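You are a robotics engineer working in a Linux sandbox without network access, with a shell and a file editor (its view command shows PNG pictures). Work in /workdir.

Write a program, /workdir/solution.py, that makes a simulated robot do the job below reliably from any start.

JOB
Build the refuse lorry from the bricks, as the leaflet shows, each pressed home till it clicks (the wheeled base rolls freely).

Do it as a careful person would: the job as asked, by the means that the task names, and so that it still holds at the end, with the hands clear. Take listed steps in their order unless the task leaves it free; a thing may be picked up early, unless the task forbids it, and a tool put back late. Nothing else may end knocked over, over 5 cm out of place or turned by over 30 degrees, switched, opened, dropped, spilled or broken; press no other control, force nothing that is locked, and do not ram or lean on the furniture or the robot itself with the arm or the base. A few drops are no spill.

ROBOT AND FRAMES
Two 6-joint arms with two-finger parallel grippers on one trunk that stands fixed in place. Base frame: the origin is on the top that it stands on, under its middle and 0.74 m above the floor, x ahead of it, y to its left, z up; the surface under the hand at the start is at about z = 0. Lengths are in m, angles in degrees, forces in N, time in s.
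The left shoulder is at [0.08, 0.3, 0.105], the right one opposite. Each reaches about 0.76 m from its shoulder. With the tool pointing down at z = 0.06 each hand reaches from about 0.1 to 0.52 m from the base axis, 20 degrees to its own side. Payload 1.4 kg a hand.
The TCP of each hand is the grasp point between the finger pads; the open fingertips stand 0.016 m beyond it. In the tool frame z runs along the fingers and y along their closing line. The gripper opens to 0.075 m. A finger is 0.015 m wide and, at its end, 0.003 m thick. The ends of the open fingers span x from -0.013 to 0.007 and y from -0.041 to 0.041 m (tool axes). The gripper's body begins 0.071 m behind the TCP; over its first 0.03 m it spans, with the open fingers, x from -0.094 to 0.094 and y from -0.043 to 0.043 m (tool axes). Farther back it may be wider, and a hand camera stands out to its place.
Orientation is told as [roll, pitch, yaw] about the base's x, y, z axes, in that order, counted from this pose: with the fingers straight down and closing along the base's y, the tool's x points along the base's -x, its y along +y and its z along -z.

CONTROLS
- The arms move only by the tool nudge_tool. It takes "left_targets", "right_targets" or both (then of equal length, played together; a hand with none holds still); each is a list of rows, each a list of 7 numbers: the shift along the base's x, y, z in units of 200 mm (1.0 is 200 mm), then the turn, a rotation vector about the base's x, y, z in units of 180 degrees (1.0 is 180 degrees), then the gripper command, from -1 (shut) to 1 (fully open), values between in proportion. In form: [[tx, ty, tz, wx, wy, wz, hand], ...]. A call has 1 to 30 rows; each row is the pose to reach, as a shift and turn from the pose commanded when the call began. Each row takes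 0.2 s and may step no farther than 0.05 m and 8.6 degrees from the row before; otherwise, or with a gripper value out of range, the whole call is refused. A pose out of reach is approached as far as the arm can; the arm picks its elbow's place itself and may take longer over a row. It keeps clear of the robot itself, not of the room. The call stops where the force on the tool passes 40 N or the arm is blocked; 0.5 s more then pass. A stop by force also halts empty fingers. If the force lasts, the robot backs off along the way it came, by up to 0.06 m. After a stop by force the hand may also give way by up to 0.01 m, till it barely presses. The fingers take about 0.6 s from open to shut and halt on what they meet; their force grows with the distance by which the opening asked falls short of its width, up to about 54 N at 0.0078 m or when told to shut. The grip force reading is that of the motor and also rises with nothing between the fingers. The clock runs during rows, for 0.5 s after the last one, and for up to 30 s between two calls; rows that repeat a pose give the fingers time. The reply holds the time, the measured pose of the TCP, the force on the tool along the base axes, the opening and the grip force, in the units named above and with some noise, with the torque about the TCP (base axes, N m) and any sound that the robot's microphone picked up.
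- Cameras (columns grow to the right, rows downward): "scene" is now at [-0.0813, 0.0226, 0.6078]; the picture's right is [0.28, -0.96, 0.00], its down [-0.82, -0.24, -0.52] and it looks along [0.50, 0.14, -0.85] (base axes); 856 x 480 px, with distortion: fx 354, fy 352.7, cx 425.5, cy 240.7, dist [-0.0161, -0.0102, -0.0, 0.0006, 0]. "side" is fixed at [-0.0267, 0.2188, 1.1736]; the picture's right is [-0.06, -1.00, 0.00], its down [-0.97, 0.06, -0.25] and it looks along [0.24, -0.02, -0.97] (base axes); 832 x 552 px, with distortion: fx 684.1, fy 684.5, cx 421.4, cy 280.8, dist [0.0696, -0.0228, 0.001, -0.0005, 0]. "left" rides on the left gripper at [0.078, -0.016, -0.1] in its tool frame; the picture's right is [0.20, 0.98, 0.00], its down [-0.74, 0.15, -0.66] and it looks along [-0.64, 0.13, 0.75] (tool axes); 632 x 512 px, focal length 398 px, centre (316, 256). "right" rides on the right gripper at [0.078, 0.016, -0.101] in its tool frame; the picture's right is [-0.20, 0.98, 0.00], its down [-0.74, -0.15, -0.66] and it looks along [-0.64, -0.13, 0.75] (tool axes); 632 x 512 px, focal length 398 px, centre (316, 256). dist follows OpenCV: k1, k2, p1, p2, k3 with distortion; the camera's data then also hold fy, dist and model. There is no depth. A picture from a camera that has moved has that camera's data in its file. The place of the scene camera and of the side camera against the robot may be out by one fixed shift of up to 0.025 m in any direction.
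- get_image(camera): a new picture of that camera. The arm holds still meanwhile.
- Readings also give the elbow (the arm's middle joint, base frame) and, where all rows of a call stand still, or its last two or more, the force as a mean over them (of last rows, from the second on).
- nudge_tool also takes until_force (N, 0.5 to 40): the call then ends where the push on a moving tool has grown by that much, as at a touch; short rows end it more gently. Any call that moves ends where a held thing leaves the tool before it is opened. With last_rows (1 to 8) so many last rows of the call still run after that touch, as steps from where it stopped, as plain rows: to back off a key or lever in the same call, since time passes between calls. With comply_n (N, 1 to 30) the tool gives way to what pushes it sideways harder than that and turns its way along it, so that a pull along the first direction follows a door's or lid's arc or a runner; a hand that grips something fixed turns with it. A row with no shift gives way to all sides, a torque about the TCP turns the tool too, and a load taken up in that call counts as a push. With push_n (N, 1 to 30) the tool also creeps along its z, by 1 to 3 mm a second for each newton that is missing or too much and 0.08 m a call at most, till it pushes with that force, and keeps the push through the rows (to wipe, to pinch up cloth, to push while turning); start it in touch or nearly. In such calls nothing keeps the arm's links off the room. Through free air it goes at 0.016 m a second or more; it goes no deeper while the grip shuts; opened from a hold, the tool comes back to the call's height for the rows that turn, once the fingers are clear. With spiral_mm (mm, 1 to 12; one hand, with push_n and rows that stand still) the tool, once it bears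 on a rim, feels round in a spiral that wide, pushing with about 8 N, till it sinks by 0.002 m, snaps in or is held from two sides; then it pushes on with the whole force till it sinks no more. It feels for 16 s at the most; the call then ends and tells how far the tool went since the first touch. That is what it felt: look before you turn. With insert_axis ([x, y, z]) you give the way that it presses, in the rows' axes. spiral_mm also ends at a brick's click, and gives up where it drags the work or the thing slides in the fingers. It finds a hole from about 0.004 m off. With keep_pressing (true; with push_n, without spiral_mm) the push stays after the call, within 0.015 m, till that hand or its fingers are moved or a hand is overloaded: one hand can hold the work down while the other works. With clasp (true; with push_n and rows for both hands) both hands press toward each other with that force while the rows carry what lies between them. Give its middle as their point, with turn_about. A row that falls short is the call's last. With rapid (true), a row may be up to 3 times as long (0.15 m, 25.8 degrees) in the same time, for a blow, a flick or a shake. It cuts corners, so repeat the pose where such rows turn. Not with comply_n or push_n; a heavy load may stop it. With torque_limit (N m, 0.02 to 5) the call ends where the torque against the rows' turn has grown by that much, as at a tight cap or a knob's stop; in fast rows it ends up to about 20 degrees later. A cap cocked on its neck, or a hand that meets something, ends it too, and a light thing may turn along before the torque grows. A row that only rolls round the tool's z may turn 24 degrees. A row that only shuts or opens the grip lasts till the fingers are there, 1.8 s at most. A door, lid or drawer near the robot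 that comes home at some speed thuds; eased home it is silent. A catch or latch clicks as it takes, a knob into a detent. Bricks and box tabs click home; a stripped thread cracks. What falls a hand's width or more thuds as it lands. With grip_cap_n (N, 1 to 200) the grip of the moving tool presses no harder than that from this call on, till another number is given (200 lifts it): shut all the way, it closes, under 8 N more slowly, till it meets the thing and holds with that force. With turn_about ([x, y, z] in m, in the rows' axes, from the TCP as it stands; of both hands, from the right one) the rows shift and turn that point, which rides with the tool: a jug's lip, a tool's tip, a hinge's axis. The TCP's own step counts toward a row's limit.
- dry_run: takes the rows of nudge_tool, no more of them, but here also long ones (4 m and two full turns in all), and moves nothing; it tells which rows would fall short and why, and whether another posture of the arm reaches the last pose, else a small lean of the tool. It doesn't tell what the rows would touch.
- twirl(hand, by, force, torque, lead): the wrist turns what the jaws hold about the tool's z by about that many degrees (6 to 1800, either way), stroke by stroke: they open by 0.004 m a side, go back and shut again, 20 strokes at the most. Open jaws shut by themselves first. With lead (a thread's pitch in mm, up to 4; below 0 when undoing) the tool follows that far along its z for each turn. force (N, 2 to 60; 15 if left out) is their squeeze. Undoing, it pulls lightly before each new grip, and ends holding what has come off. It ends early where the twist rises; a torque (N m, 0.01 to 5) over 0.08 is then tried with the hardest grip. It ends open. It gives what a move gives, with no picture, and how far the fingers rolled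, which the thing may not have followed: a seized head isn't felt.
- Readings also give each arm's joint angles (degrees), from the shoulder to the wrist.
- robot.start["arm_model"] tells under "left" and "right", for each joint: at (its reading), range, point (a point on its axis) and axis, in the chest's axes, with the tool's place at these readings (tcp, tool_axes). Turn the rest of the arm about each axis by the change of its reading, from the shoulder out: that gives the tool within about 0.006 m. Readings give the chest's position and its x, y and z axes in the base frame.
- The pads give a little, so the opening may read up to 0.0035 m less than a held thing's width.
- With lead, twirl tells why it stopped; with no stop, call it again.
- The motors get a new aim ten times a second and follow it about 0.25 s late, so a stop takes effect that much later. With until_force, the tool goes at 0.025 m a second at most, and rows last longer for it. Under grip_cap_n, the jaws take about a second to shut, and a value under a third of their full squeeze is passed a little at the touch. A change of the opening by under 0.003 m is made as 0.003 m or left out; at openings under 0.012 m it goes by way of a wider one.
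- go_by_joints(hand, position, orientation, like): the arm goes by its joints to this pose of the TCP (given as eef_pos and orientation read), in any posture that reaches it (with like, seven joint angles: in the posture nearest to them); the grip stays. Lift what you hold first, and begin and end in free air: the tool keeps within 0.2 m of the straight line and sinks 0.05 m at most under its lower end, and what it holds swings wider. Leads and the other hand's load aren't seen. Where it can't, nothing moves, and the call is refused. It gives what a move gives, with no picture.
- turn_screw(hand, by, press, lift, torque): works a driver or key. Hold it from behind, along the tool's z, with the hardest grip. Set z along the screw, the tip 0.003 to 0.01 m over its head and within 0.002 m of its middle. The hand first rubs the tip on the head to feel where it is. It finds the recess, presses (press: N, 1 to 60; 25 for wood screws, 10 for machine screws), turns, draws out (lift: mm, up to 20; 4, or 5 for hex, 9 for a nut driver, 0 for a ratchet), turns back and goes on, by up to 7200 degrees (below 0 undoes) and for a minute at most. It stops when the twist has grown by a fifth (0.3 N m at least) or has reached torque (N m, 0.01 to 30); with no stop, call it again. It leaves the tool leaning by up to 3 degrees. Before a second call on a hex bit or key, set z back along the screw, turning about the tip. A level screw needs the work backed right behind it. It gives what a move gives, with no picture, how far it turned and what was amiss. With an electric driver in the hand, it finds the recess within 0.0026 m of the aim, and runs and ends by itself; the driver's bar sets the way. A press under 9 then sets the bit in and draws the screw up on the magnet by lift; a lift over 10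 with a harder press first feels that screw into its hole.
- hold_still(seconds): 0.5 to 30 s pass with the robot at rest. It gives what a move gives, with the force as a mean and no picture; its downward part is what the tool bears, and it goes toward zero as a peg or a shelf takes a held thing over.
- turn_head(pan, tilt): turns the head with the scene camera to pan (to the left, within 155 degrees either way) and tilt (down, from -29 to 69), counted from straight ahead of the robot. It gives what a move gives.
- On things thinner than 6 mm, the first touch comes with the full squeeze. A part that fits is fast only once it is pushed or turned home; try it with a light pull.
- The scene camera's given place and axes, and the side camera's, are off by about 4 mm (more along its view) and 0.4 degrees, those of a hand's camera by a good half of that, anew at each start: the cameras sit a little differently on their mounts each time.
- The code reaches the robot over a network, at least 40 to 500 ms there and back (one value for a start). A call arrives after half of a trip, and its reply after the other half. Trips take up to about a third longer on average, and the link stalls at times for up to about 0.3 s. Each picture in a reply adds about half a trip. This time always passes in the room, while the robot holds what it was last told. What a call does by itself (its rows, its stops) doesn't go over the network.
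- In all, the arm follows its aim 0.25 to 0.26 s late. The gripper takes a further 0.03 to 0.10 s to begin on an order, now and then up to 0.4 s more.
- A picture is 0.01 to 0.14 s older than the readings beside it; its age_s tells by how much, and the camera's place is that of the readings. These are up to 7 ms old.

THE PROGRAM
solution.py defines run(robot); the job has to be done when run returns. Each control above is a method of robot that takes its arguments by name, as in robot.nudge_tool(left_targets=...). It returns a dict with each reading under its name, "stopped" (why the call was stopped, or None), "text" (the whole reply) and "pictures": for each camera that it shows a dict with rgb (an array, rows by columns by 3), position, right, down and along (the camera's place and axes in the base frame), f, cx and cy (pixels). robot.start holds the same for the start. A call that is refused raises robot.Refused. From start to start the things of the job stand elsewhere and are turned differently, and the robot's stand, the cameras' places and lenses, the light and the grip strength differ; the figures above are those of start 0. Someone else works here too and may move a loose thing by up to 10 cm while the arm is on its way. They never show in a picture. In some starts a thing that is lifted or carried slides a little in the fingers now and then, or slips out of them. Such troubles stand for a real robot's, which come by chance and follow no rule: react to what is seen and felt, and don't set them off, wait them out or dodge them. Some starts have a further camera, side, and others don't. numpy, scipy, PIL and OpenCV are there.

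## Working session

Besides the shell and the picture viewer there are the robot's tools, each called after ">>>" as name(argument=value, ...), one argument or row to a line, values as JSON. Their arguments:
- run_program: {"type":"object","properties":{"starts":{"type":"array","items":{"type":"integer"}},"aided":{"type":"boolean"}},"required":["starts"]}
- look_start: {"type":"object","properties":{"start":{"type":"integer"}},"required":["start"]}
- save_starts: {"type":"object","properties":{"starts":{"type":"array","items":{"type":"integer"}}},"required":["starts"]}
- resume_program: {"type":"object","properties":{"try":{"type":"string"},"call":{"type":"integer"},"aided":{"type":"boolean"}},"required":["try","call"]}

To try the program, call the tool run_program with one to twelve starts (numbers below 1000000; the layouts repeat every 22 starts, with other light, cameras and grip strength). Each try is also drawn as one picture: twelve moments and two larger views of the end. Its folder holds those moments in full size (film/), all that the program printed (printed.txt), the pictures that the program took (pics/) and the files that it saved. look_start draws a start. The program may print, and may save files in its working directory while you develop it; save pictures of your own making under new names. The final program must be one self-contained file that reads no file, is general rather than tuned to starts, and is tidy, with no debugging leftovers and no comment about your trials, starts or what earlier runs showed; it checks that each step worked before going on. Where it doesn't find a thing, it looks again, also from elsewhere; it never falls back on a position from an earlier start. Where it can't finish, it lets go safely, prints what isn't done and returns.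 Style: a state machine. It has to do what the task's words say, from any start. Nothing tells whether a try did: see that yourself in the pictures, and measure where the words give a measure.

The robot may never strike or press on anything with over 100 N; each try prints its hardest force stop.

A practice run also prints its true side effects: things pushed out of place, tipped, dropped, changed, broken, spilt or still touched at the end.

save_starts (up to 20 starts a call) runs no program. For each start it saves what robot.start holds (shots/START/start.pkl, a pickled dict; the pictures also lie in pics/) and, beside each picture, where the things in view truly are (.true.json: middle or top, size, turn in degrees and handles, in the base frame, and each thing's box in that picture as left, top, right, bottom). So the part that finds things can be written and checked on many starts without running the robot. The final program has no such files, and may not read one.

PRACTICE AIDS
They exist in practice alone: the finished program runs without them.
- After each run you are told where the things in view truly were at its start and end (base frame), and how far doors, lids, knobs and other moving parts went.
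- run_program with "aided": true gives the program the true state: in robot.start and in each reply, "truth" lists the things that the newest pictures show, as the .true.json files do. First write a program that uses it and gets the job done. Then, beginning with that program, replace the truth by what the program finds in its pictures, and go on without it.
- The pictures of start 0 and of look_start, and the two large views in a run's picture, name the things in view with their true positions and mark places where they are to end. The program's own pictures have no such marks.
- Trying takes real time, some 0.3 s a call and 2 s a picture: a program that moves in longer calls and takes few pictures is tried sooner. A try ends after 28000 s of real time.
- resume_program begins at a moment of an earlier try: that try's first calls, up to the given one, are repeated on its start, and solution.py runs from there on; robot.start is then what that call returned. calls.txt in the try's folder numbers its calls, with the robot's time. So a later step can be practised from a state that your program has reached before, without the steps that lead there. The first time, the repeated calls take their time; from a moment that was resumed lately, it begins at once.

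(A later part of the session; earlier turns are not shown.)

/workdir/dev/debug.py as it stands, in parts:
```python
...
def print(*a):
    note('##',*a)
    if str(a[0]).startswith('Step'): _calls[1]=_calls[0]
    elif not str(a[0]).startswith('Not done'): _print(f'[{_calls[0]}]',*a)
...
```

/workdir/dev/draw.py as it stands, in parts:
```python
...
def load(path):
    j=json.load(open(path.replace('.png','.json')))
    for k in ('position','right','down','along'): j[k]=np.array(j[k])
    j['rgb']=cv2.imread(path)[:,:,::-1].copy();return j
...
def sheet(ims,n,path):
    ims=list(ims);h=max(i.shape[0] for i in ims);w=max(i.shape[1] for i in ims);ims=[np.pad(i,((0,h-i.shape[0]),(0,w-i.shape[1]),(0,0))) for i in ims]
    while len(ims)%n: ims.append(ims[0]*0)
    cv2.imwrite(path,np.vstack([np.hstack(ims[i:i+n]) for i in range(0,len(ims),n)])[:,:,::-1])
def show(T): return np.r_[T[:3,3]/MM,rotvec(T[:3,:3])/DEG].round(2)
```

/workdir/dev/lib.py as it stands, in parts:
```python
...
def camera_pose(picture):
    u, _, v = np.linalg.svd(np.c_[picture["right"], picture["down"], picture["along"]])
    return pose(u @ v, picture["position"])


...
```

```bash
cd /workdir; grep -v "^\[[0-9]*\] > \(decide\|grip\|bring\|lower\|align\|press\|release\|put_down\)" runs/027_start0/notes.txt | grep -v "poised\|trimmed" | awk '/align/{n++; last=$0; next} {if(n){print "   (" n " aligns)", last; n=0}; print}' | cut -c1-150
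```

```text
[0] > view_room 0
[8] > search 2
[42] > study_base 7
[53] > prepare_site 9
[53] > reach 10 left wheeled base [  0.35   0.19 -66.54] tilt 0 w 0.064 to [   0.36    0.2  -108.  ]
[58] down [ 0.8 -0.3 -0.5  0.1  0.2 -0.2] [0.3 0.  1.2]
[61] held 0.0628 0.85 [ 0.8  0.8  0.2 -0.1 -0.1 -0. ]
[64] put [ 0.8 -1.4 -0.5  0.4  0.1 -0. ] [-0.4 -0.4  6.2]
[67] > prepare_site 10
[67] > reach 10 left green 2x4 brick [  0.35   0.02 102.85] tilt 0 w 0.064 to None
[73] down [ 0.5 -0.6 -1.9  0.3  0.1  0. ] [-0.9  0.3  1.4]
[76] held 0.0626 0.83 [ 1.   0.5 -1.3 -0.1 -0.4  0.1]
   (2 aligns) [83]   align [-0.04 -0.19 -0.01] h 5.6 [-0.2  0.1] (0.85, 0.84, 0.91)
[85]   light [-0.1  0.2  3.2 -0.9 -0.1 -0. ] [-0.9  0.8  7.5] (0.87, 0.84, 0.91)
[88]   hard [-0.1  0.2  0.2 -1.2 -0.  -0. ] [-1.4  0.5 29.3] [ 0.2 -0.7  6.1] (0.87, 0.82, 0.8)
[89] ## Step 2: the green 2x4 brick is home.
[91] > reach 11 left green 2x4 brick [  0.48   0.39 104.2 ] tilt 0 w 0.064 to None
[97] down [ 1.   0.6  2.2 -0.5  0.3 -0.3] [ 0.5 -0.1  0.4]
[100] held 0.0626 0.81 [ 0.9 -0.4  1.4 -0.1  0.1 -0.2]
   (3 aligns) [109]   align [-0.23 -0.08  0.03] h 4.7 [-0.6  0.3] (0.78, 0.85, 0.76)
[111]   light [-0.   0.2  3.2  0.1 -0.3 -0. ] [-0.7 -0.3  7.8] (0.81, 0.85, 0.73)
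[114]   hard [ 0.   0.2  0.1 -0.2 -0.2 -0.1] [-1.7  1.1 30.4] [-0.2  0.8  5.2] (0.8, 0.83, 0.61)
[115] ## Step 2: the green 2x4 brick is home.
[117] > reach 13 right black plate [  0.11  -0.09 134.6 ] tilt 0 w 0.064 to [  0.18  -0.   159.03]
[125] down [ 3.  -1.5  1.2  0.2  0.6  0.2] [1.9 0.6 8.1]
[128] held 0.0628 0.69 [ 0.1 -3.5  1.3 -0.6  0.1  0.1]
[132] put [ 1.  -0.4 -0.8 -0.1  0.4  0.1] [-0.6  0.4  3.2]
[135] > reach 13 left black plate [  0.18  -0.   158.71] tilt 0 w 0.064 to None
[144] down [ 1.2 -0.6 -0.7 -0.4  0.3  0. ] [ 0.3 -0.7  8.3]
[147] held 0.0628 0.68 [-1.   2.9  1.4  1.5 -0.  -0. ]
   (5 aligns) [162]   align [ 0.02 -0.22  0.01] h 5.7 [-0.  -0.4] (0.86, 0.74, 0.64)
[164]   light [-0.4 -0.4  2.5 -0.8 -0.5  0. ] [-1.5 -0.6  7. ] (0.85, 0.68, 0.59)
[167]   hard [-0.2 -0.4 -0.4 -1.1 -0.3  0.1] [-0.2  0.2 29.7] [ 0.1 -0.4  4.1] (0.85, 0.71, 0.5)
[168] ## Step 3: the black plate is home.
[170] > reach 14 right black plate [  0.42  -0.24 107.56] tilt 0 w 0.064 to [  0.18  -0.   159.03]
[178] down [ 0.9  0.   1.5  0.1 -0.   0. ] [ 0.1 -0.4  1.5]
[181] held 0.0628 0.68 [ 0.6 -1.1  0.7  0.5 -0.   0.1]
[184] put [ 0.9 -0.1 -0.9 -0.1  0.2  0. ] [-1.   1.5  4. ]
[187] > reach 15 left black plate [  0.18  -0.   158.92] tilt 0 w 0.064 to None
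[197] down [ 1.3 -0.4 -0.3 -0.1  0.5  0.1] [-0.2 -1.4  8. ]
[200] held 0.0628 0.68 [-1.1  2.9  1.5  1.5  0.2 -0.1]
   (10 aligns) [224]   align [-0.23  0.25  0.07] h 3.5 [0.3 0.6] (0.8, 0.56, 0.63)
[226]   light [ 0.5 -0.2  2.5  0.1  0.1  0. ] [-1.  -0.6  7.4] (0.81, 0.58, 0.59)
[229]   hard [ 0.3 -0.2 -0.7  0.1  0.1  0.1] [-1.2  0.3 29. ] [ 0.2 -1.   4.2] (0.81, 0.61, 0.52)
[230] ## Step 3: the black plate is home.
[232] > reach 17 left orange 2x4 brick [ 0.21  0.14 97.44] tilt 0 w 0.064 to None
[239] down [-0.9 -2.3  2.   0.7  0.1 -0.1] [-1.   0.6  1.5]
[242] held 0.0626 0.83 [-1.2 -0.8  1.9  0.2  1.  -0.1]
   (12 aligns) [269]   align [ 0.29  0.43 -0.03] h 4.4 [0.3 0.6] (0.82, 0.76, 0.78)
[272]   light [ 0.3 -0.3  3.  -0.3 -0.1 -0.1] [-1.3  0.7  8. ] (0.81, 0.78, 0.76)
[275]   hard [ 0.1 -0.3 -0.1 -0.6  0.1  0. ] [-2.2  0.7 30.2] [-1.3 -0.2  4.3] (0.81, 0.8, 0.75)
[276] ## Step 4: the orange 2x4 brick is home.
[278] > reach 18 left white plate [  0.2    0.37 101.52] tilt 0 w 0.032 to [ 0.36  0.42 22.14]
[283] ## reach: the left arm has no free way
[283] > recover 18
[286] > reach 19 left white plate [  0.2    0.37 101.52] tilt 0 w 0.032 to [   0.36    0.42 -157.86]
[294] down [-0.2 -3.2  2.4  1.   0.1  0.1] [-0.6 -0.3  7.6]
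[297] held 0.0309 0.81 [-0.9 -0.9  1.6 -0.1 -0.3 -0.2]
[301] put [ 0.6 -0.8  1.7 -0.   0.1 -0. ] [-0.6  1.2  2.6]
[304] > reach 19 left white plate [   0.35    0.42 -158.02] tilt 0 w 0.064 to None
[312] down [ 0.4 -2.   2.8  0.2  0.1  0.2] [-0.9 -0.6  4.1]
[315] held 0.0628 0.79 [-0.9  1.9  1.6 -0.5  0.1  0.1]
   (4 aligns) [326]   align [0.16 0.13 0.1 ] h 4.2 [0.5 0.4] (0.78, 0.82, 0.9)
[328]   light [ 0.1  0.1  3.2 -0.1 -0.2 -0. ] [-0.3 -0.6  7.1] (0.8, 0.86, 0.9)
[331]   hard [ 0.2  0.1 -0.1 -0.5  0.  -0. ] [-1.7  0.4 30. ] [-1.2  0.2  3.9] (0.79, 0.88, 0.71)
[332] ## Step 4: the white plate is home.
[334] > reach 20 left white plate [  0.39   0.7  110.61] tilt 8 w 0.032 to [   0.36    0.42 -157.86]
[339] down [ 1.  -3.1  1.6  0.7 -0.3 -0. ] [2.6 0.3 6.7]
[342] held 0.0309 0.79 [-0.  -0.7  2.5  0.1 -1.5  0.2]
[345] put [ 0.6  1.2  1.7 -0.2  0.2 -0.2] [-0.3 -1.   3.1]
[348] > reach 21 left white plate [   0.35    0.42 -157.81] tilt 0 w 0.064 to None
[355] down [-0.8 -1.1  2.7  0.2  0.1  0. ] [-0.4 -0.3  3.9]
[358] held 0.0628 0.78 [-0.8  1.5  1.9 -0.6  0.2 -0.1]
   (3 aligns) [367]   align [-0.06 -0.04 -0.09] h 5.0 [ 0.1 -0.3] (0.78, 0.85, 0.9)
[369]   light [-0.2 -0.1  2.8 -0.3 -0.2  0.1] [-1.8  0.3  8.5] (0.78, 0.87, 0.76)
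[372]   hard [-0.2 -0.1 -0.1 -0.8 -0.2  0.1] [-1.4  0.5 29.5] [-0.7  0.8  2.9] (0.78, 0.85, 0.63)
[373] ## Step 4: the white plate is home.
[375] > reach 22 left green 2x4 brick [ 0.07  0.17 22.52] tilt 0 w 0.064 to None
[382] down [ 2.2  0.   0.7 -0.2  0.6  0.2] [-0.2  0.2  1.1]
[385] held 0.0626 0.8 [ 0.7 -2.   2.  -1.1  0.5  0.3]
   (4 aligns) [397]   align [-0.25  0.04  0.11] h 5.4 [-0.4 -0.3] (0.75, 0.79, 0.91)
[399]   light [-0.  -0.5  4.2 -0.4  0.2 -0.1] [-1.3  1.8  7.4] (0.78, 0.79, 0.9)
[402]   hard [-0.  -0.5  4.1 -0.6  0.2 -0.1] [-3.2  1.3 31. ] [-0.1  0.3  4.2] (0.79, 0.8, 0.91)
   (4 aligns) [411]   align [-0.24  0.13  0.11] h 4.9 [-0.2 -0.2] (0.75, 0.79, 0.91)
[413]   light [ 0.1 -0.4  4.  -0.5  0.1 -0.1] [-2.1  0.5  8. ] (0.79, 0.8, 0.91)
[416]   hard [-0.2 -0.3 -0.8 -1.  -0.2 -0. ] [-2.1  1.2 29.2] [-0.8  0.5  4. ] (0.76, 0.78, 0.79)
[417] ## Step 5: the green 2x4 brick is home.
[419] > reach 24 left green 2x4 brick [ 0.26  0.61 88.83] tilt 0 w 0.064 to None
[425] down [-0.5  0.4 -0.1  0.  -0.1  0.2] [-0.1  0.6  1.2]
[428] held 0.0626 0.84 [-0.8  0.1  0.4  0.6 -0.5  0.3]
   (5 aligns) [442]   align [-0.07  0.15 -0.11] h 4.3 [ 0.1 -0.4] (0.79, 0.86, 0.75)
[444]   light [-0.1  0.2  2.6 -0.8 -0.3  0.1] [-2.1  0.3  7.7] (0.79, 0.86, 0.73)
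[447]   hard [-0.1  0.1 -0.4 -1.2  0.2  0.1] [-1.8  0.8 30.6] [-0.3  0.5  4.9] (0.8, 0.83, 0.62)
[448] ## Step 5: the green 2x4 brick is home.
[450] > reach 25 left green sloped brick [  0.48   0.11 -41.39] tilt 0 w 0.064 to None
[457] down [-1.1 -0.4 -2.5 -0.3 -0.3 -0.1] [-0.5 -0.7  0.9]
[460] held 0.0624 0.86 [ 0.8 -0.6 -2.8 -0.5  0.2 -0.1]
   (3 aligns) [470]   align [-0.01  0.01 -0.03] h 2.6 [-0.1 -0.1] (0.86, 0.87, 0.9)
[472]   light [-0.3  0.2  3.3 -0.6 -0.2 -0. ] [-0.9 -0.2  6.8] (0.87, 0.87, 0.9)
[475]   hard [-0.3  0.1  0.4 -1.2  0.  -0.1] [-1.3  0.3 29.9] [0.7 0.  4.3] (0.87, 0.86, 0.77)
[476] ## Step 6: the green sloped brick is home.
[478] > reach 26 left green 2x4 brick [  0.47   0.75 118.1 ] tilt 32 w 0.064 to [  0.21   0.58 153.03]
[486] down [ 0.6 -3.  -0.4  0.2  0.3  0.2] [0.6 1.5 1.6]
[489] held 0.0624 0.8 [ 1.   0.4  0.5  0.2 -0.3  0.4]
[492] put [-2.  -0.6 -0.1  0.  -0.3  0.1] [-0.2  0.2  3.9]
[495] > reach 27 left green 2x4 brick [  0.2    0.59 151.86] tilt 0 w 0.064 to None
[500] down [ 0.9 -0.8  0.1  0.3 -0.   0. ] [ 0.  -0.1  1.2]
[503] held 0.0626 0.81 [ 1.1 -0.   0.2 -0.1 -0.9  0.2]
   (12 aligns) [531]   align [-0.19  0.36  0.02] h 4.8 [-0.2 -0.5] (0.8, 0.72, 0.76)
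[534]   light [ 0.2 -0.3  2.9 -0.6  0.1 -0.1] [-1.4  0.9  8.3] (0.79, 0.79, 0.73)
[537]   hard [ 0.1 -0.3 -0.1 -1.   0.  -0.3] [-2.6 -0.4 29.7] [ 0.4 -0.1  5.9] (0.79, 0.78, 0.61)
[538] ## Step 6: the green 2x4 brick is home.
[540] > reach 29 left orange 1x4 brick [ 0.13  0.65 70.68] tilt 0 w 0.064 to None
[549] down [-1.2  1.  -0.6  0.2 -0.1 -0.1] [-0.1  0.1  1.5]
[552] held 0.0626 0.84 [-0.9 -0.8  1.5  1.4 -0.2  0.2]
   (2 aligns) [560]   align [-0.12 -0.01  0.04] h 5.2 [0.3 0.7] (0.78, 0.72, 0.47)
[562]   light [ 0.5  0.2  2.7 -0.1 -0.   0.1] [-0.2  0.5  7. ] (0.77, 0.7, 0.24)
[565]   hard [ 0.5  0.3 -0.1 -0.4  0.2  0.1] [-1.6  0.6 28.9] [-1.1 -0.9  4.1] (0.76, 0.0, 0.0)
[566] ## Step 7: the orange 1x4 brick is home.
[568] > reach 30 left orange 1x4 brick [  0.5    0.55 102.81] tilt 8 w 0.016 to [   0.36    0.42 -157.86]
[570] ## grip: the way to the orange 1x4 brick is no longer free
[570] > recover 30
[573] > reach 30 left orange 1x4 brick [  0.5    0.55 102.94] tilt 16 w 0.064 to [  0.36   0.42 112.14]
[581] down [ 5.2 -0.3  6.3  0.2  1.2 -0.2] [3.8 1.5 0.9]
[584] held 0.063 0.75 [ 1.  -1.7  7.2 -0.3 -0.5 -0.2]
[587] put [ 1.4 -0.   1.7 -0.   0.3  0. ] [ 0.9 -0.5  1.6]
[590] > reach 30 left orange 1x4 brick [  0.35   0.42 112.11] tilt 0 w 0.064 to None
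[595] down [ 1.1  0.  -0.9  0.   0.2  0.1] [ 0.2 -0.2  0. ]
[598] held 0.0626 0.8 [ 1.  -0.1 -2.4 -0.4 -0.3  0.1]
   (4 aligns) [610]   align [-0.23  0.15  0.06] h 2.3 [-0.1  0. ] (0.8, 0.78, 0.7)
[612]   light [ 0.7  0.2  3.  -0.5 -0.1  0.1] [-0.4  1.2  6.9] (0.8, 0.81, 0.68)
[615]   hard [ 0.6  0.1 -0.3 -0.9  0.3 -0. ] [-1.8  0.6 28.4] [ 0.4 -0.3  5.8] (0.77, 0.78, 0.51)
[616] ## Step 7: the orange 1x4 brick is home.
[618] > reach 31 left window frame [ 0.32  0.52 16.88] tilt 0 w 0.064 to None
[624] down [-1.2  1.3 -0.4 -0.3 -0.  -0.2] [0.2 0.7 2.3]
[627] held 0.0626 0.82 [-0.8 -1.5 -0.4  1.  -0.3 -0.2]
   (6 aligns) [643]   align [-0.19  0.14  0.09] h 4.0 [ 0.4 -0.1] (0.68, 0.79, 0.67)
[645]   light [ 0.  -0.2  3.  -0.8  0.1 -0.2] [-0.1 -0.1  7.6] (0.68, 0.83, 0.64)
[648]   hard [-0.3 -0.3  0.2 -1.1  0.1 -0.1] [-1.9  0.8 29.9] [-0.1  1.6  3.4] (0.72, 0.8, 0.54)
[649] ## Step 7: the window frame is home.
[651] > reach 33 left grey tile [  0.49   0.2  121.73] tilt 8 w 0.064 to [  0.37   0.39 106.19]
[658] down [-1.  -0.  -0.6  0.2 -0.7 -0.2] [-0.7 -0.6  3.4]
[661] held 0.0626 0.71 [ 0.8  1.4 -0.8  1.6 -0.2 -0.2]
[664] put [ 1.7  0.1  0.6 -0.2  0.3 -0.1] [-0.4  0.6  4.1]
[667] > reach 33 left grey tile [  0.37   0.39 106.03] tilt 0 w 0.064 to None
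[672] down [ 1.4 -0.3  2.2 -0.1  0.3 -0.2] [ 0.6 -0.4  3. ]
[675] held 0.0628 0.81 [ 0.8 -1.3  1.5 -0.1  0.1 -0.3]
   (12 aligns) [703]   align [-0.22  0.33 -0.05] h 2.9 [-0.1 -0.2] (0.77, 0.85, 0.8)
[706]   light [-0.  -0.3  3.4 -0.5  0.1 -0.4] [-2.3 -0.1  6.7] (0.76, 0.89, 0.8)
[709]   hard [-0.  -0.4 -0.  -1.2  0.2 -0.5] [-0.3  0.2 30.1] [-0.9 -0.3  4.4] (0.78, 0.93, 0.55)
[710] ## Step 8: the grey tile is home.
[712] > reach 36 left orange plate [ 0.18  0.25 91.7 ] tilt 0 w 0.064 to None
[719] down [ 3.7  1.2  3.  -0.2  0.7 -0.2] [-0.7  0.8  6. ]
[722] held 0.0628 0.8 [ 0.9 -4.   0.8 -0.9 -0.3  0.2]
   (12 aligns) [751]   align [-0.28  0.34  0.11] h 4.4 [-0.3  0. ] (0.76, 0.8, 0.91)
[754]   light [ 0.3 -0.3  4.4 -0.7 -0.4 -0.2] [-1.   1.1  8.4] (0.73, 0.81, 0.78)
[757]   hard [ 0.5  0.4  0.1 -1.2 -0.  -0.1] [-3.5  1.  27.6] [ 1.1 -0.9  4.6] (0.73, 0.81, 0.73)
[758] ## Step 8: the orange plate is home.
[760] > reach 38 left blue 2x2 brick [ 0.45  0.31 28.83] tilt 0 w 0.032 to None
[768] down [-0.6  0.7 -1.1 -0.2  0.5 -0.1] [ 0.  -0.8  0.8]
[771] held 0.0307 0.81 [-0.8  0.  -2.2  0.5 -0.4  0.2]
   (2 aligns) [778]   align [0.02 0.12 0.2 ] h 4.6 [-0.5 -0.4] (0.67, 0.76, 0.33)
[780]   light [-0.  -0.1  1.9 -0.5 -1.4 -0.2] [-1.   0.3  7.4] (0.74, 0.73, 0.25)
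[783]   hard [ 0.2 -0.2 -1.4 -0.9 -0.7  0. ] [-1.6  0.1 28.9] [-0.2  0.5  4.2] (0.76, 0.72, 0.25)
[784] ## Step 9: the blue 2x2 brick is home.
[786] ## release: the wheeled base is not where it was
[786] > recover 39
[788] > reach 39 right blue 2x2 brick [ 0.28 -0.19 50.98] tilt 0 w 0.032 to [ 0.18 -0.   69.03]
[795] down [ 1.4  2.1 -1.3 -0.9  0.2 -0.3] [-0.3 -0.2  1.2]
[798] held 0.0307 0.82 [ 0.5  0.4 -1.5 -0.9  0.3  0.2]
[801] put [ 1.4 -1.7 -0.6 -0.   0.2  0.3] [-0.4  0.7  4.3]
[804] > reach 39 left blue 2x2 brick [ 0.18 -0.   69.04] tilt 0 w 0.032 to None
[815] down [-0.5 -0.7 -0.8 -0.1  0.  -0. ] [ 0.9 -0.5  1.8]
[818] held 0.0304 0.8 [-0.6 -0.8  2.1  0.2  1.2 -0.1]
   (4 aligns) [830]   align [-0.13 -0.24  0.16] h 4.4 [ 0.1 -0.1] (0.76, 0.85, 0.57)
[832]   light [-0.1 -0.4  3.3 -0.8 -0.8 -0.2] [-3.3  0.   7.6] (0.78, 0.82, 0.46)
[835]   hard [ 0.  -0.4  3.3 -1.  -1.2 -0.2] [-1.9 -0.5 30.3] [0.1 0.5 4.1] (0.8, 0.83, 0.46)
   (1 aligns) [838]   align [-0.1  -0.24  0.15] h 2.6 [-0.7 -0.7] (0.75, 0.83, 0.47)
[840]   light [-0.3  0.3  1.9 -1.2 -1.1 -0.3] [-2.1  0.   7.1] (0.78, 0.82, 0.46)
[843]   hard [ 0.1  0.1 -1.1 -1.8 -0.7 -0.1] [-0.1  0.5 28.2] [ 0.1 -0.1  4.4] (0.76, 0.82, 0.45)
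[844] ## Step 9: the blue 2x2 brick is home.
[846] > reach 40 left yellow tile [ 0.27  0.38 21.86] tilt 0 w 0.032 to None
[852] down [ 1.4 -0.   2.6 -0.1  0.5 -0. ] [ 0.6 -0.2  4.3]
[855] held 0.0309 0.94 [ 1.5  0.8  1.  -0.3 -0.2 -0.2]
   (4 aligns) [866]   align [-0.07 -0.05  0.1 ] h 5.5 [-0.1  0. ] (0.78, 0.9, 0.59)
[868]   light [ 0.4 -0.1  4.2 -1.  -0.2 -0.2] [0.1 0.4 8.7] (0.79, 0.96, 0.41)
[871]   hard [ 0.3 -0.7  3.6 -1.2 -0.5 -0.1] [-0.8  0.  30.7] [-0.2  0.6  4.2] (0.82, 0.87, 0.4)
   (3 aligns) [878]   align [ 0.05 -0.02  0.07] h 5.5 [0.1 0. ] (0.79, 0.9, 0.62)
[880]   light [-0.   0.5  2.5 -1.3 -0.4 -0.3] [-1.6 -0.3  7.8] (0.81, 0.88, 0.38)
[883]   hard [ 0.2  0.7 -0.6 -1.8 -0.5 -0.2] [-0.3  0.9 29.4] [0.3 0.3 4.6] (0.81, 0.81, 0.21)
[884] ## Step 10: the yellow tile is home.
[886] > reach 42 left yellow round brick [ 0.16  0.45 71.74] tilt 0 w 0.032 to None
[892] down [ 1.7  0.4  1.1 -0.1  0.4  0.2] [0.3 0.5 0.5]
[895] held 0.0302 0.72 [ 0.9  1.   0.3  0.3 -1.9  0. ]
   (12 aligns) [924]   align [-0.22  0.34  0.01] h 4.6 [ 0.  -0.3] (0.73, 0.66, 0.89)
[927]   light [ 0.4  0.3  2.9 -0.9 -0.2 -0.2] [0.7 0.  7.8] (0.73, 0.66, 0.89)
[930]   hard [ 0.3  0.2 -0.1 -1.3  0.  -0.2] [-1.9  1.  28.5] [-1.1  0.9  2.8] (0.76, 0.66, 0.74)
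[931] ## Step 10: the yellow round brick is home.
[933] > finish 44
```

View /workdir/runs/027_start0/film.png

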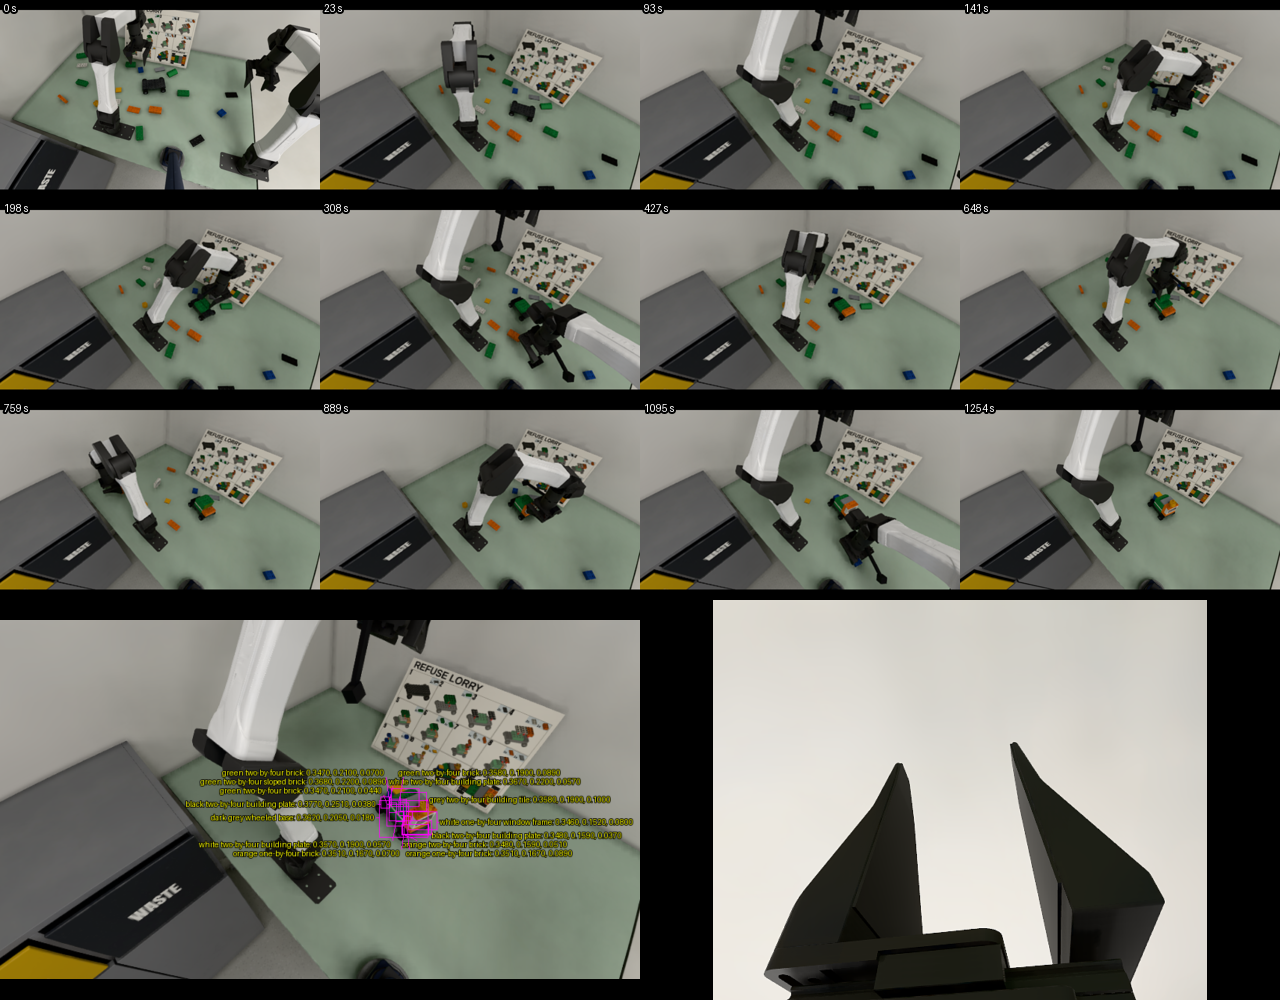

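```bash
cd /workdir && ls runs/027_start0/pics | tail -5; ls runs/027_start0/film; ls dev/*.png /tmp/*.png 2>/dev/null | head -50
```

```text
984_left.png
987_left.json
987_left.png
990_left.json
990_left.png
00_0s.png
01_23s.png
02_93s.png
03_141s.png
04_198s.png
05_308s.png
06_427s.png
07_648s.png
08_759s.png
09_889s.png
10_1095s.png
11_1254s.png
dev/m0.png
dev/m1.png
dev/m2.png
dev/m3.png
dev/t.png
dev/t2.png
```

```bash
cd /workdir && python3 - <<'E'
import sys;sys.path.insert(0,'dev')
from draw import *
import glob
# best leaflet pictures: hand cam pictures with much paper
best=[]
for f in sorted(glob.glob('runs/027_start0/pics/*_left.png'))[:40]+sorted(glob.glob('runs/027_start9/pics/*_left.png'))[:25]+sorted(glob.glob('runs/027_start12/pics/*_left.png'))[:25]:
    im=cv2.imread(f);g=cv2.cvtColor(im,cv2.COLOR_BGR2GRAY)
    e=(cv2.Canny(g,60,160)>0).mean();best.append((e,f))
best.sort(reverse=True);print(best[:6])
ims=[cv2.imread(f)[:,:,::-1] for _,f in best[:3]]+[cv2.imread('runs/027_start0/pics/990_left.png')[:,:,::-1]]
sheet(ims,2,'dev/t.png')
E
```

```text
[(np.float64(0.08078582377373418), 'runs/027_start9/pics/100_left.png'), (np.float64(0.06651750395569621), 'runs/027_start9/pics/079_left.png'), (np.float64(0.06316134295886076), 'runs/027_start9/pics/093_left.png'), (np.float64(0.06150798556170886), 'runs/027_start0/pics/058_left.png'), (np.float64(0.06063340585443038), 'runs/027_start0/pics/061_left.png'), (np.float64(0.058309434335443035), 'runs/027_start0/pics/066_left.png')]
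```

View /workdir/dev/t.png

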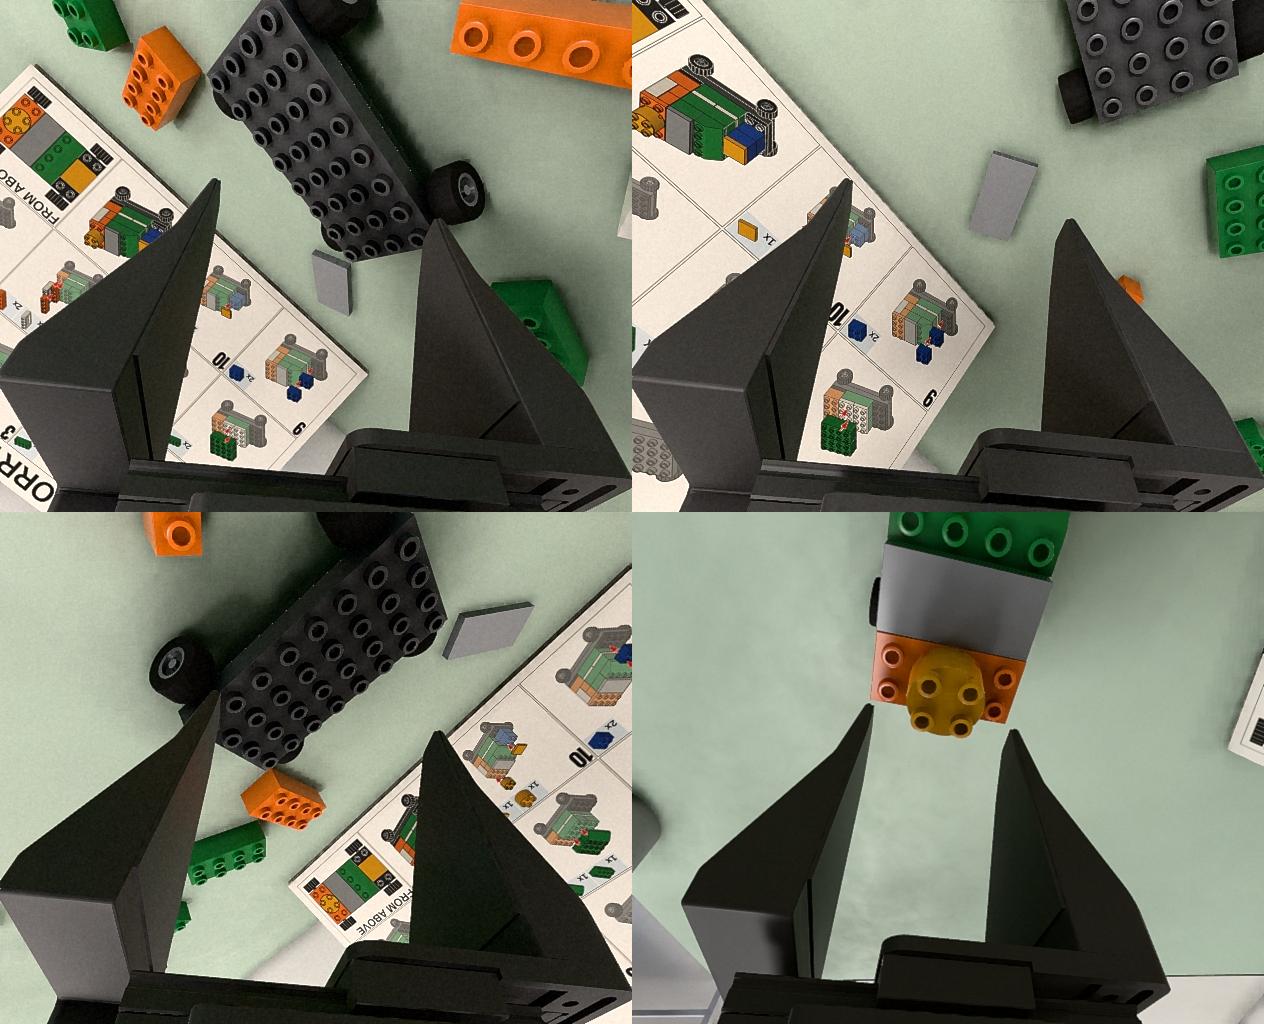

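```bash
cd /workdir && cat > dev/brief.sh <<'E'
#!/bin/bash
# condensed notes: dev/brief.sh run [from call] [to call]
awk -v a=${2:-0} -v b=${3:-99999} '{n=substr($1,2)+0} n>=a&&n<=b' $1/notes.txt | grep -v "^\[[0-9]*\] > \(decide\|grip\|bring\|lower\|align\|press\|release\|put_down\)" | grep -v "poised\|trimmed" | awk '/align/{n++; last=$0; next} {if(n){print "   (" n " aligns)", last; n=0}; print}' | cut -c1-150
E
chmod +x dev/brief.sh; cat runs/027_start9/notes.txt | tail -32 | cut -c1-150; tail -8 runs/027_start9/calls.txt | cut -c1-200; ls runs/027_start9/pics | tail -6
```

```text
[97] > decide 11
[97] > prepare_site 11
[97] > decide 11
[97] > reach 11 left green 2x4 brick [  0.24   0.52 138.92] tilt 0 w 0.064 to None
[99] > grip 12
[101] poised [ 1.1 -1.1  1.1  0.4  0.2 -0.3]
[102] trimmed [-1.1 -0.3  1.3  0.1 -0.3  0.1]
[103] down [ 0.5 -0.2  1.4  0.2  0.3  0.2] [ 0.  -0.3  0.8]
[106] held 0.0627 0.81 [-0.   0.5  2.2 -0.  -0.9  0.1]
[106] > bring 12
[108] ## bring: the lorry is not where it was
[108] > recover 12
[108] ## Not done: step 2, green 2x4 brick.
[108] ## Not done: step 2, green 2x4 brick.
[108] ## Not done: step 3, black plate.
[108] ## Not done: step 3, black plate.
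[108] ## Not done: step 4, orange 2x4 brick.
[108] ## Not done: step 4, white plate.
[108] ## Not done: step 4, white plate.
[108] ## Not done: step 5, green 2x4 brick.
[108] ## Not done: step 5, green 2x4 brick.
[108] ## Not done: step 6, green sloped brick.
[108] ## Not done: step 6, green 2x4 brick.
[108] ## Not done: step 7, orange 1x4 brick.
[108] ## Not done: step 7, orange 1x4 brick.
[108] ## Not done: step 7, window frame.
[108] ## Not done: step 8, grey tile.
[108] ## Not done: step 8, orange plate.
[108] ## Not done: step 9, blue 2x2 brick.
[108] ## Not done: step 9, blue 2x2 brick.
[108] ## Not done: step 10, yellow tile.
[108] ## Not done: step 10, yellow round brick.
101 209.1 s get_image
102 210.4 s nudge_tool
103 212.1 s nudge_tool
104 213.7 s nudge_tool
105 215.5 s nudge_tool
106 215.6 s get_image
107 218.3 s nudge_tool
108 218.4 s get_image
126_left.json
126_left.png
132_left.json
132_left.png
134_left.json
134_left.png
```

```bash
cd /workdir && sed -n '/\[15[0-9]\] > reach/,/\[21[0-9]\]/p' runs/027_start12/notes.txt | cut -c1-140 | head -40; dev/brief.sh runs/027_start12 560
```

```text
[562] held 0.0623 0.82 [-0.5  0.2 -2.8  0.3  0.1 -0.1]
[565] put [ 1.4  1.  -1.1 -0.1  0.4 -0.4] [0.5 0.6 5.2]
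[568] > reach 31 right orange 1x4 brick [ 0.18  0.   20.6 ] tilt 0 w 0.064 to None
[578] down [ 0.5  0.5 -0.1 -0.2 -0.   0. ] [-0.8  0.3 -0.1]
[581] held 0.0626 0.79 [ 1.   1.4  1.1  0.7 -0.1  0. ]
   (12 aligns) [611]   align [ 0.4   0.15 -0.12] h 3.9 [-1.   0.6] (0.66, 0.7, 0.37)
[614]   light [0.6 0.6 2.7 0.2 1.4 0.3] [-0.2  0.2  7.8] (0.71, 0.79, 0.16)
[617]   hard [0.5 0.5 2.2 0.1 1.8 0.3] [-2.9 -1.5 30.2] [ 0.4 -0.6  3.6] (0.72, 0.0, 0.0)
   (7 aligns) [632]   align [ 0.23  0.2  -0.12] h 2.6 [-2.1  0.3] (0.68, 0.66, 0.38)
[634]   light [ 0.4 -0.5  1.  -0.2  2.4 -0. ] [-1.1 -0.5  7. ] (0.72, 0.65, 0.2)
[637]   hard [ 0.5 -0.4 -1.2 -0.4  2.6 -0. ] [-1.3 -1.1 28.4] [0.2 0.  2.8] (0.71, 0.36, 0.17)
[638] ## Step 7: the orange 1x4 brick is home.
[640] > reach 34 left orange 1x4 brick [  0.35   0.2  104.46] tilt 0 w 0.064 to [ 0.18 -0.   -9.03]
[646] down [ 0.8  1.  -0.   0.1  0.  -0.1] [-0.2 -0.4  1.6]
[649] held 0.0626 0.79 [-0.4 -0.1 -1.2  0.6 -0.4 -0.1]
[652] put [ 0.  -0.3 -1.1 -0.   0.  -0.4] [-1.1 -0.5  5.7]
[655] > reach 35 right orange 1x4 brick [ 0.17  0.   -8.63] tilt 0 w 0.064 to None
[662] down [ 1.4  1.  -0.3 -0.1  0.2  0. ] [ 0.3 -0.8  1.4]
[665] held 0.0626 0.74 [ 0.9  2.3  1.4  0.9 -0.   0. ]
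   (12 aligns) [693]   align [-0.23  0.57 -0.15] h 6.3 [-1.8  0.5] (0.72, 0.63, 0.71)
[696]   light [ 0.9 -0.5  2.8 -0.4  2.5  0.2] [-1.5 -0.3  8.2] (0.76, 0.73, 0.62)
[699]   hard [ 0.7 -0.5  2.9 -0.4  2.7  0.3] [-2.  -1.9 29.1] [ 0.7 -0.1  4.8] (0.77, 0.72, 0.66)
   (12 aligns) [724]   align [ 0.23  0.19 -0.15] h 4.2 [-3.5  0.3] (0.75, 0.65, 0.7)
[726]   light [ 0.4  0.   3.  -0.3  3.8  0.2] [-1.  -1.1  8.6] (0.78, 0.73, 0.67)
[729]   hard [ 0.3  0.1  3.  -0.3  4.1  0.3] [-1.8 -3.1 29.9] [-0.2  0.1  2.8] (0.77, 0.72, 0.68)
   (4 aligns) [738]   align [ 0.21  0.21 -0.15] h 3.4 [-4.1  0.1] (0.75, 0.64, 0.7)
[740]   light [ 0.4  0.   3.  -0.4  4.3  0.3] [-2.  -0.7  7.4] (0.77, 0.73, 0.68)
[743]   hard [ 0.3  0.1  3.  -0.3  4.6  0.4] [-3.2 -1.9 29.3] [-0.2  0.4  4. ] (0.78, 0.72, 0.69)
   (2 aligns) [748]   align [ 0.06  0.21 -0.1 ] h 3.8 [-4.3  0.1] (0.75, 0.64, 0.7)
[750]   light [ 0.3 -0.   3.1 -0.5  4.7  0.1] [-2.  -1.5  8.6] (0.77, 0.7, 0.68)
[753]   hard [ 0.3  0.   3.  -0.4  5.   0.3] [-3.  -1.5 29.1] [-0.6 -0.1  4.4] (0.77, 0.71, 0.68)
   (2 aligns) [758]   align [ 0.02  0.23 -0.07] h 4.4 [-4.7  0.3] (0.75, 0.66, 0.71)
[760]   light [ 0.3 -0.   3.1 -0.5  5.1  0.2] [-1.7 -1.3  8.1] (0.76, 0.7, 0.68)
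[763]   hard [ 0.4  0.   3.  -0.4  5.3  0.4] [-2.6 -2.9 28.8] [ 0.  -0.2  3.3] (0.78, 0.7, 0.68)
   (4 aligns) [772]   align [ 0.2   0.12 -0.09] h 3.4 [-5.4 -0. ] (0.76, 0.67, 0.7)
[774]   light [ 0.3  0.2  3.1 -0.6  5.6  0.2] [-2.7 -0.8  7.5] (0.78, 0.71, 0.68)
[777]   hard [ 0.4  0.3  3.1 -0.4  5.9  0.6] [-2.6 -1.6 28.6] [-0.6  0.   1.7] (0.79, 0.71, 0.68)
[777] ## press: the orange 1x4 brick will not go home
[777] > recover 41
[777] ## Not done: step 7, orange 1x4 brick.
[777] ## Not done: step 7, window frame.
[777] ## Not done: step 8, grey tile.
[777] ## Not done: step 8, orange plate.
[777] ## Not done: step 9, blue 2x2 brick.
[777] ## Not done: step 9, blue 2x2 brick.
[777] ## Not done: step 10, yellow tile.
[777] ## Not done: step 10, yellow round brick.
```

```bash
cd /workdir && grep -v "Not done" runs/027_start9/notes.txt | head -60 | cut -c1-140; python3 - <<'E'
import sys;sys.path.insert(0,'dev')
from draw import *
import glob
fs=sorted(glob.glob('runs/027_start9/pics/*_left.png'))
sheet([cv2.imread(f)[:,:,::-1] for f in fs[-6:]],3,'dev/t.png')
for f in fs[-6:]:
    p=load(f);print(f,show(camera_pose(p)))
E
```

```text
[0] > view_room 0
[8] > search 2
[25] ## search: the left arm has no free way
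[68] > study_base 8
[80] > decide 10
[80] > prepare_site 10
[80] > reach 11 left wheeled base [  0.33   0.26 -98.79] tilt 0 w 0.064 to [0.06 0.6  0.  ]
[83] > grip 11
[85] poised [ 1.1 -0.6  0.4  0.4  0.4  0.1]
[87] trimmed [-0.7 -0.9  0.7  0.2 -0.2 -0.1]
[88] down [-0.4 -0.7  1.5  0.8 -0.1 -0.2] [0.1 0.3 0.4]
[91] held 0.0627 0.82 [-0.7 -0.1  1.1  0.1 -0.4  0. ]
[91] > put_down 11
[94] put [ 4.4 -3.4 -7.6  0.4  1.5 -0.5] [-0.1 -1.4 10.2]
[97] > decide 11
[97] > prepare_site 11
[97] > decide 11
[97] > reach 11 left green 2x4 brick [  0.24   0.52 138.92] tilt 0 w 0.064 to None
[99] > grip 12
[101] poised [ 1.1 -1.1  1.1  0.4  0.2 -0.3]
[102] trimmed [-1.1 -0.3  1.3  0.1 -0.3  0.1]
[103] down [ 0.5 -0.2  1.4  0.2  0.3  0.2] [ 0.  -0.3  0.8]
[106] held 0.0627 0.81 [-0.   0.5  2.2 -0.  -0.9  0.1]
[106] > bring 12
[108] ## bring: the lorry is not where it was
[108] > recover 12
runs/027_start9/pics/117_left.png [-39.8  587.7  196.8   94.76 116.15  46.88]
runs/027_start9/pics/122_left.png [-34.   591.5  196.4   94.86 114.79  47.79]
runs/027_start9/pics/124_left.png [194.6  455.   179.1   38.22 151.04  61.91]
runs/027_start9/pics/126_left.png [191.4  456.7  139.9   37.5  151.65  62.14]
runs/027_start9/pics/132_left.png [193.9  455.6  179.4   38.29 151.49  61.93]
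runs/027_start9/pics/134_left.png [  51.3   504.7   164.3    20.14 -162.73  -65.8 ]
```

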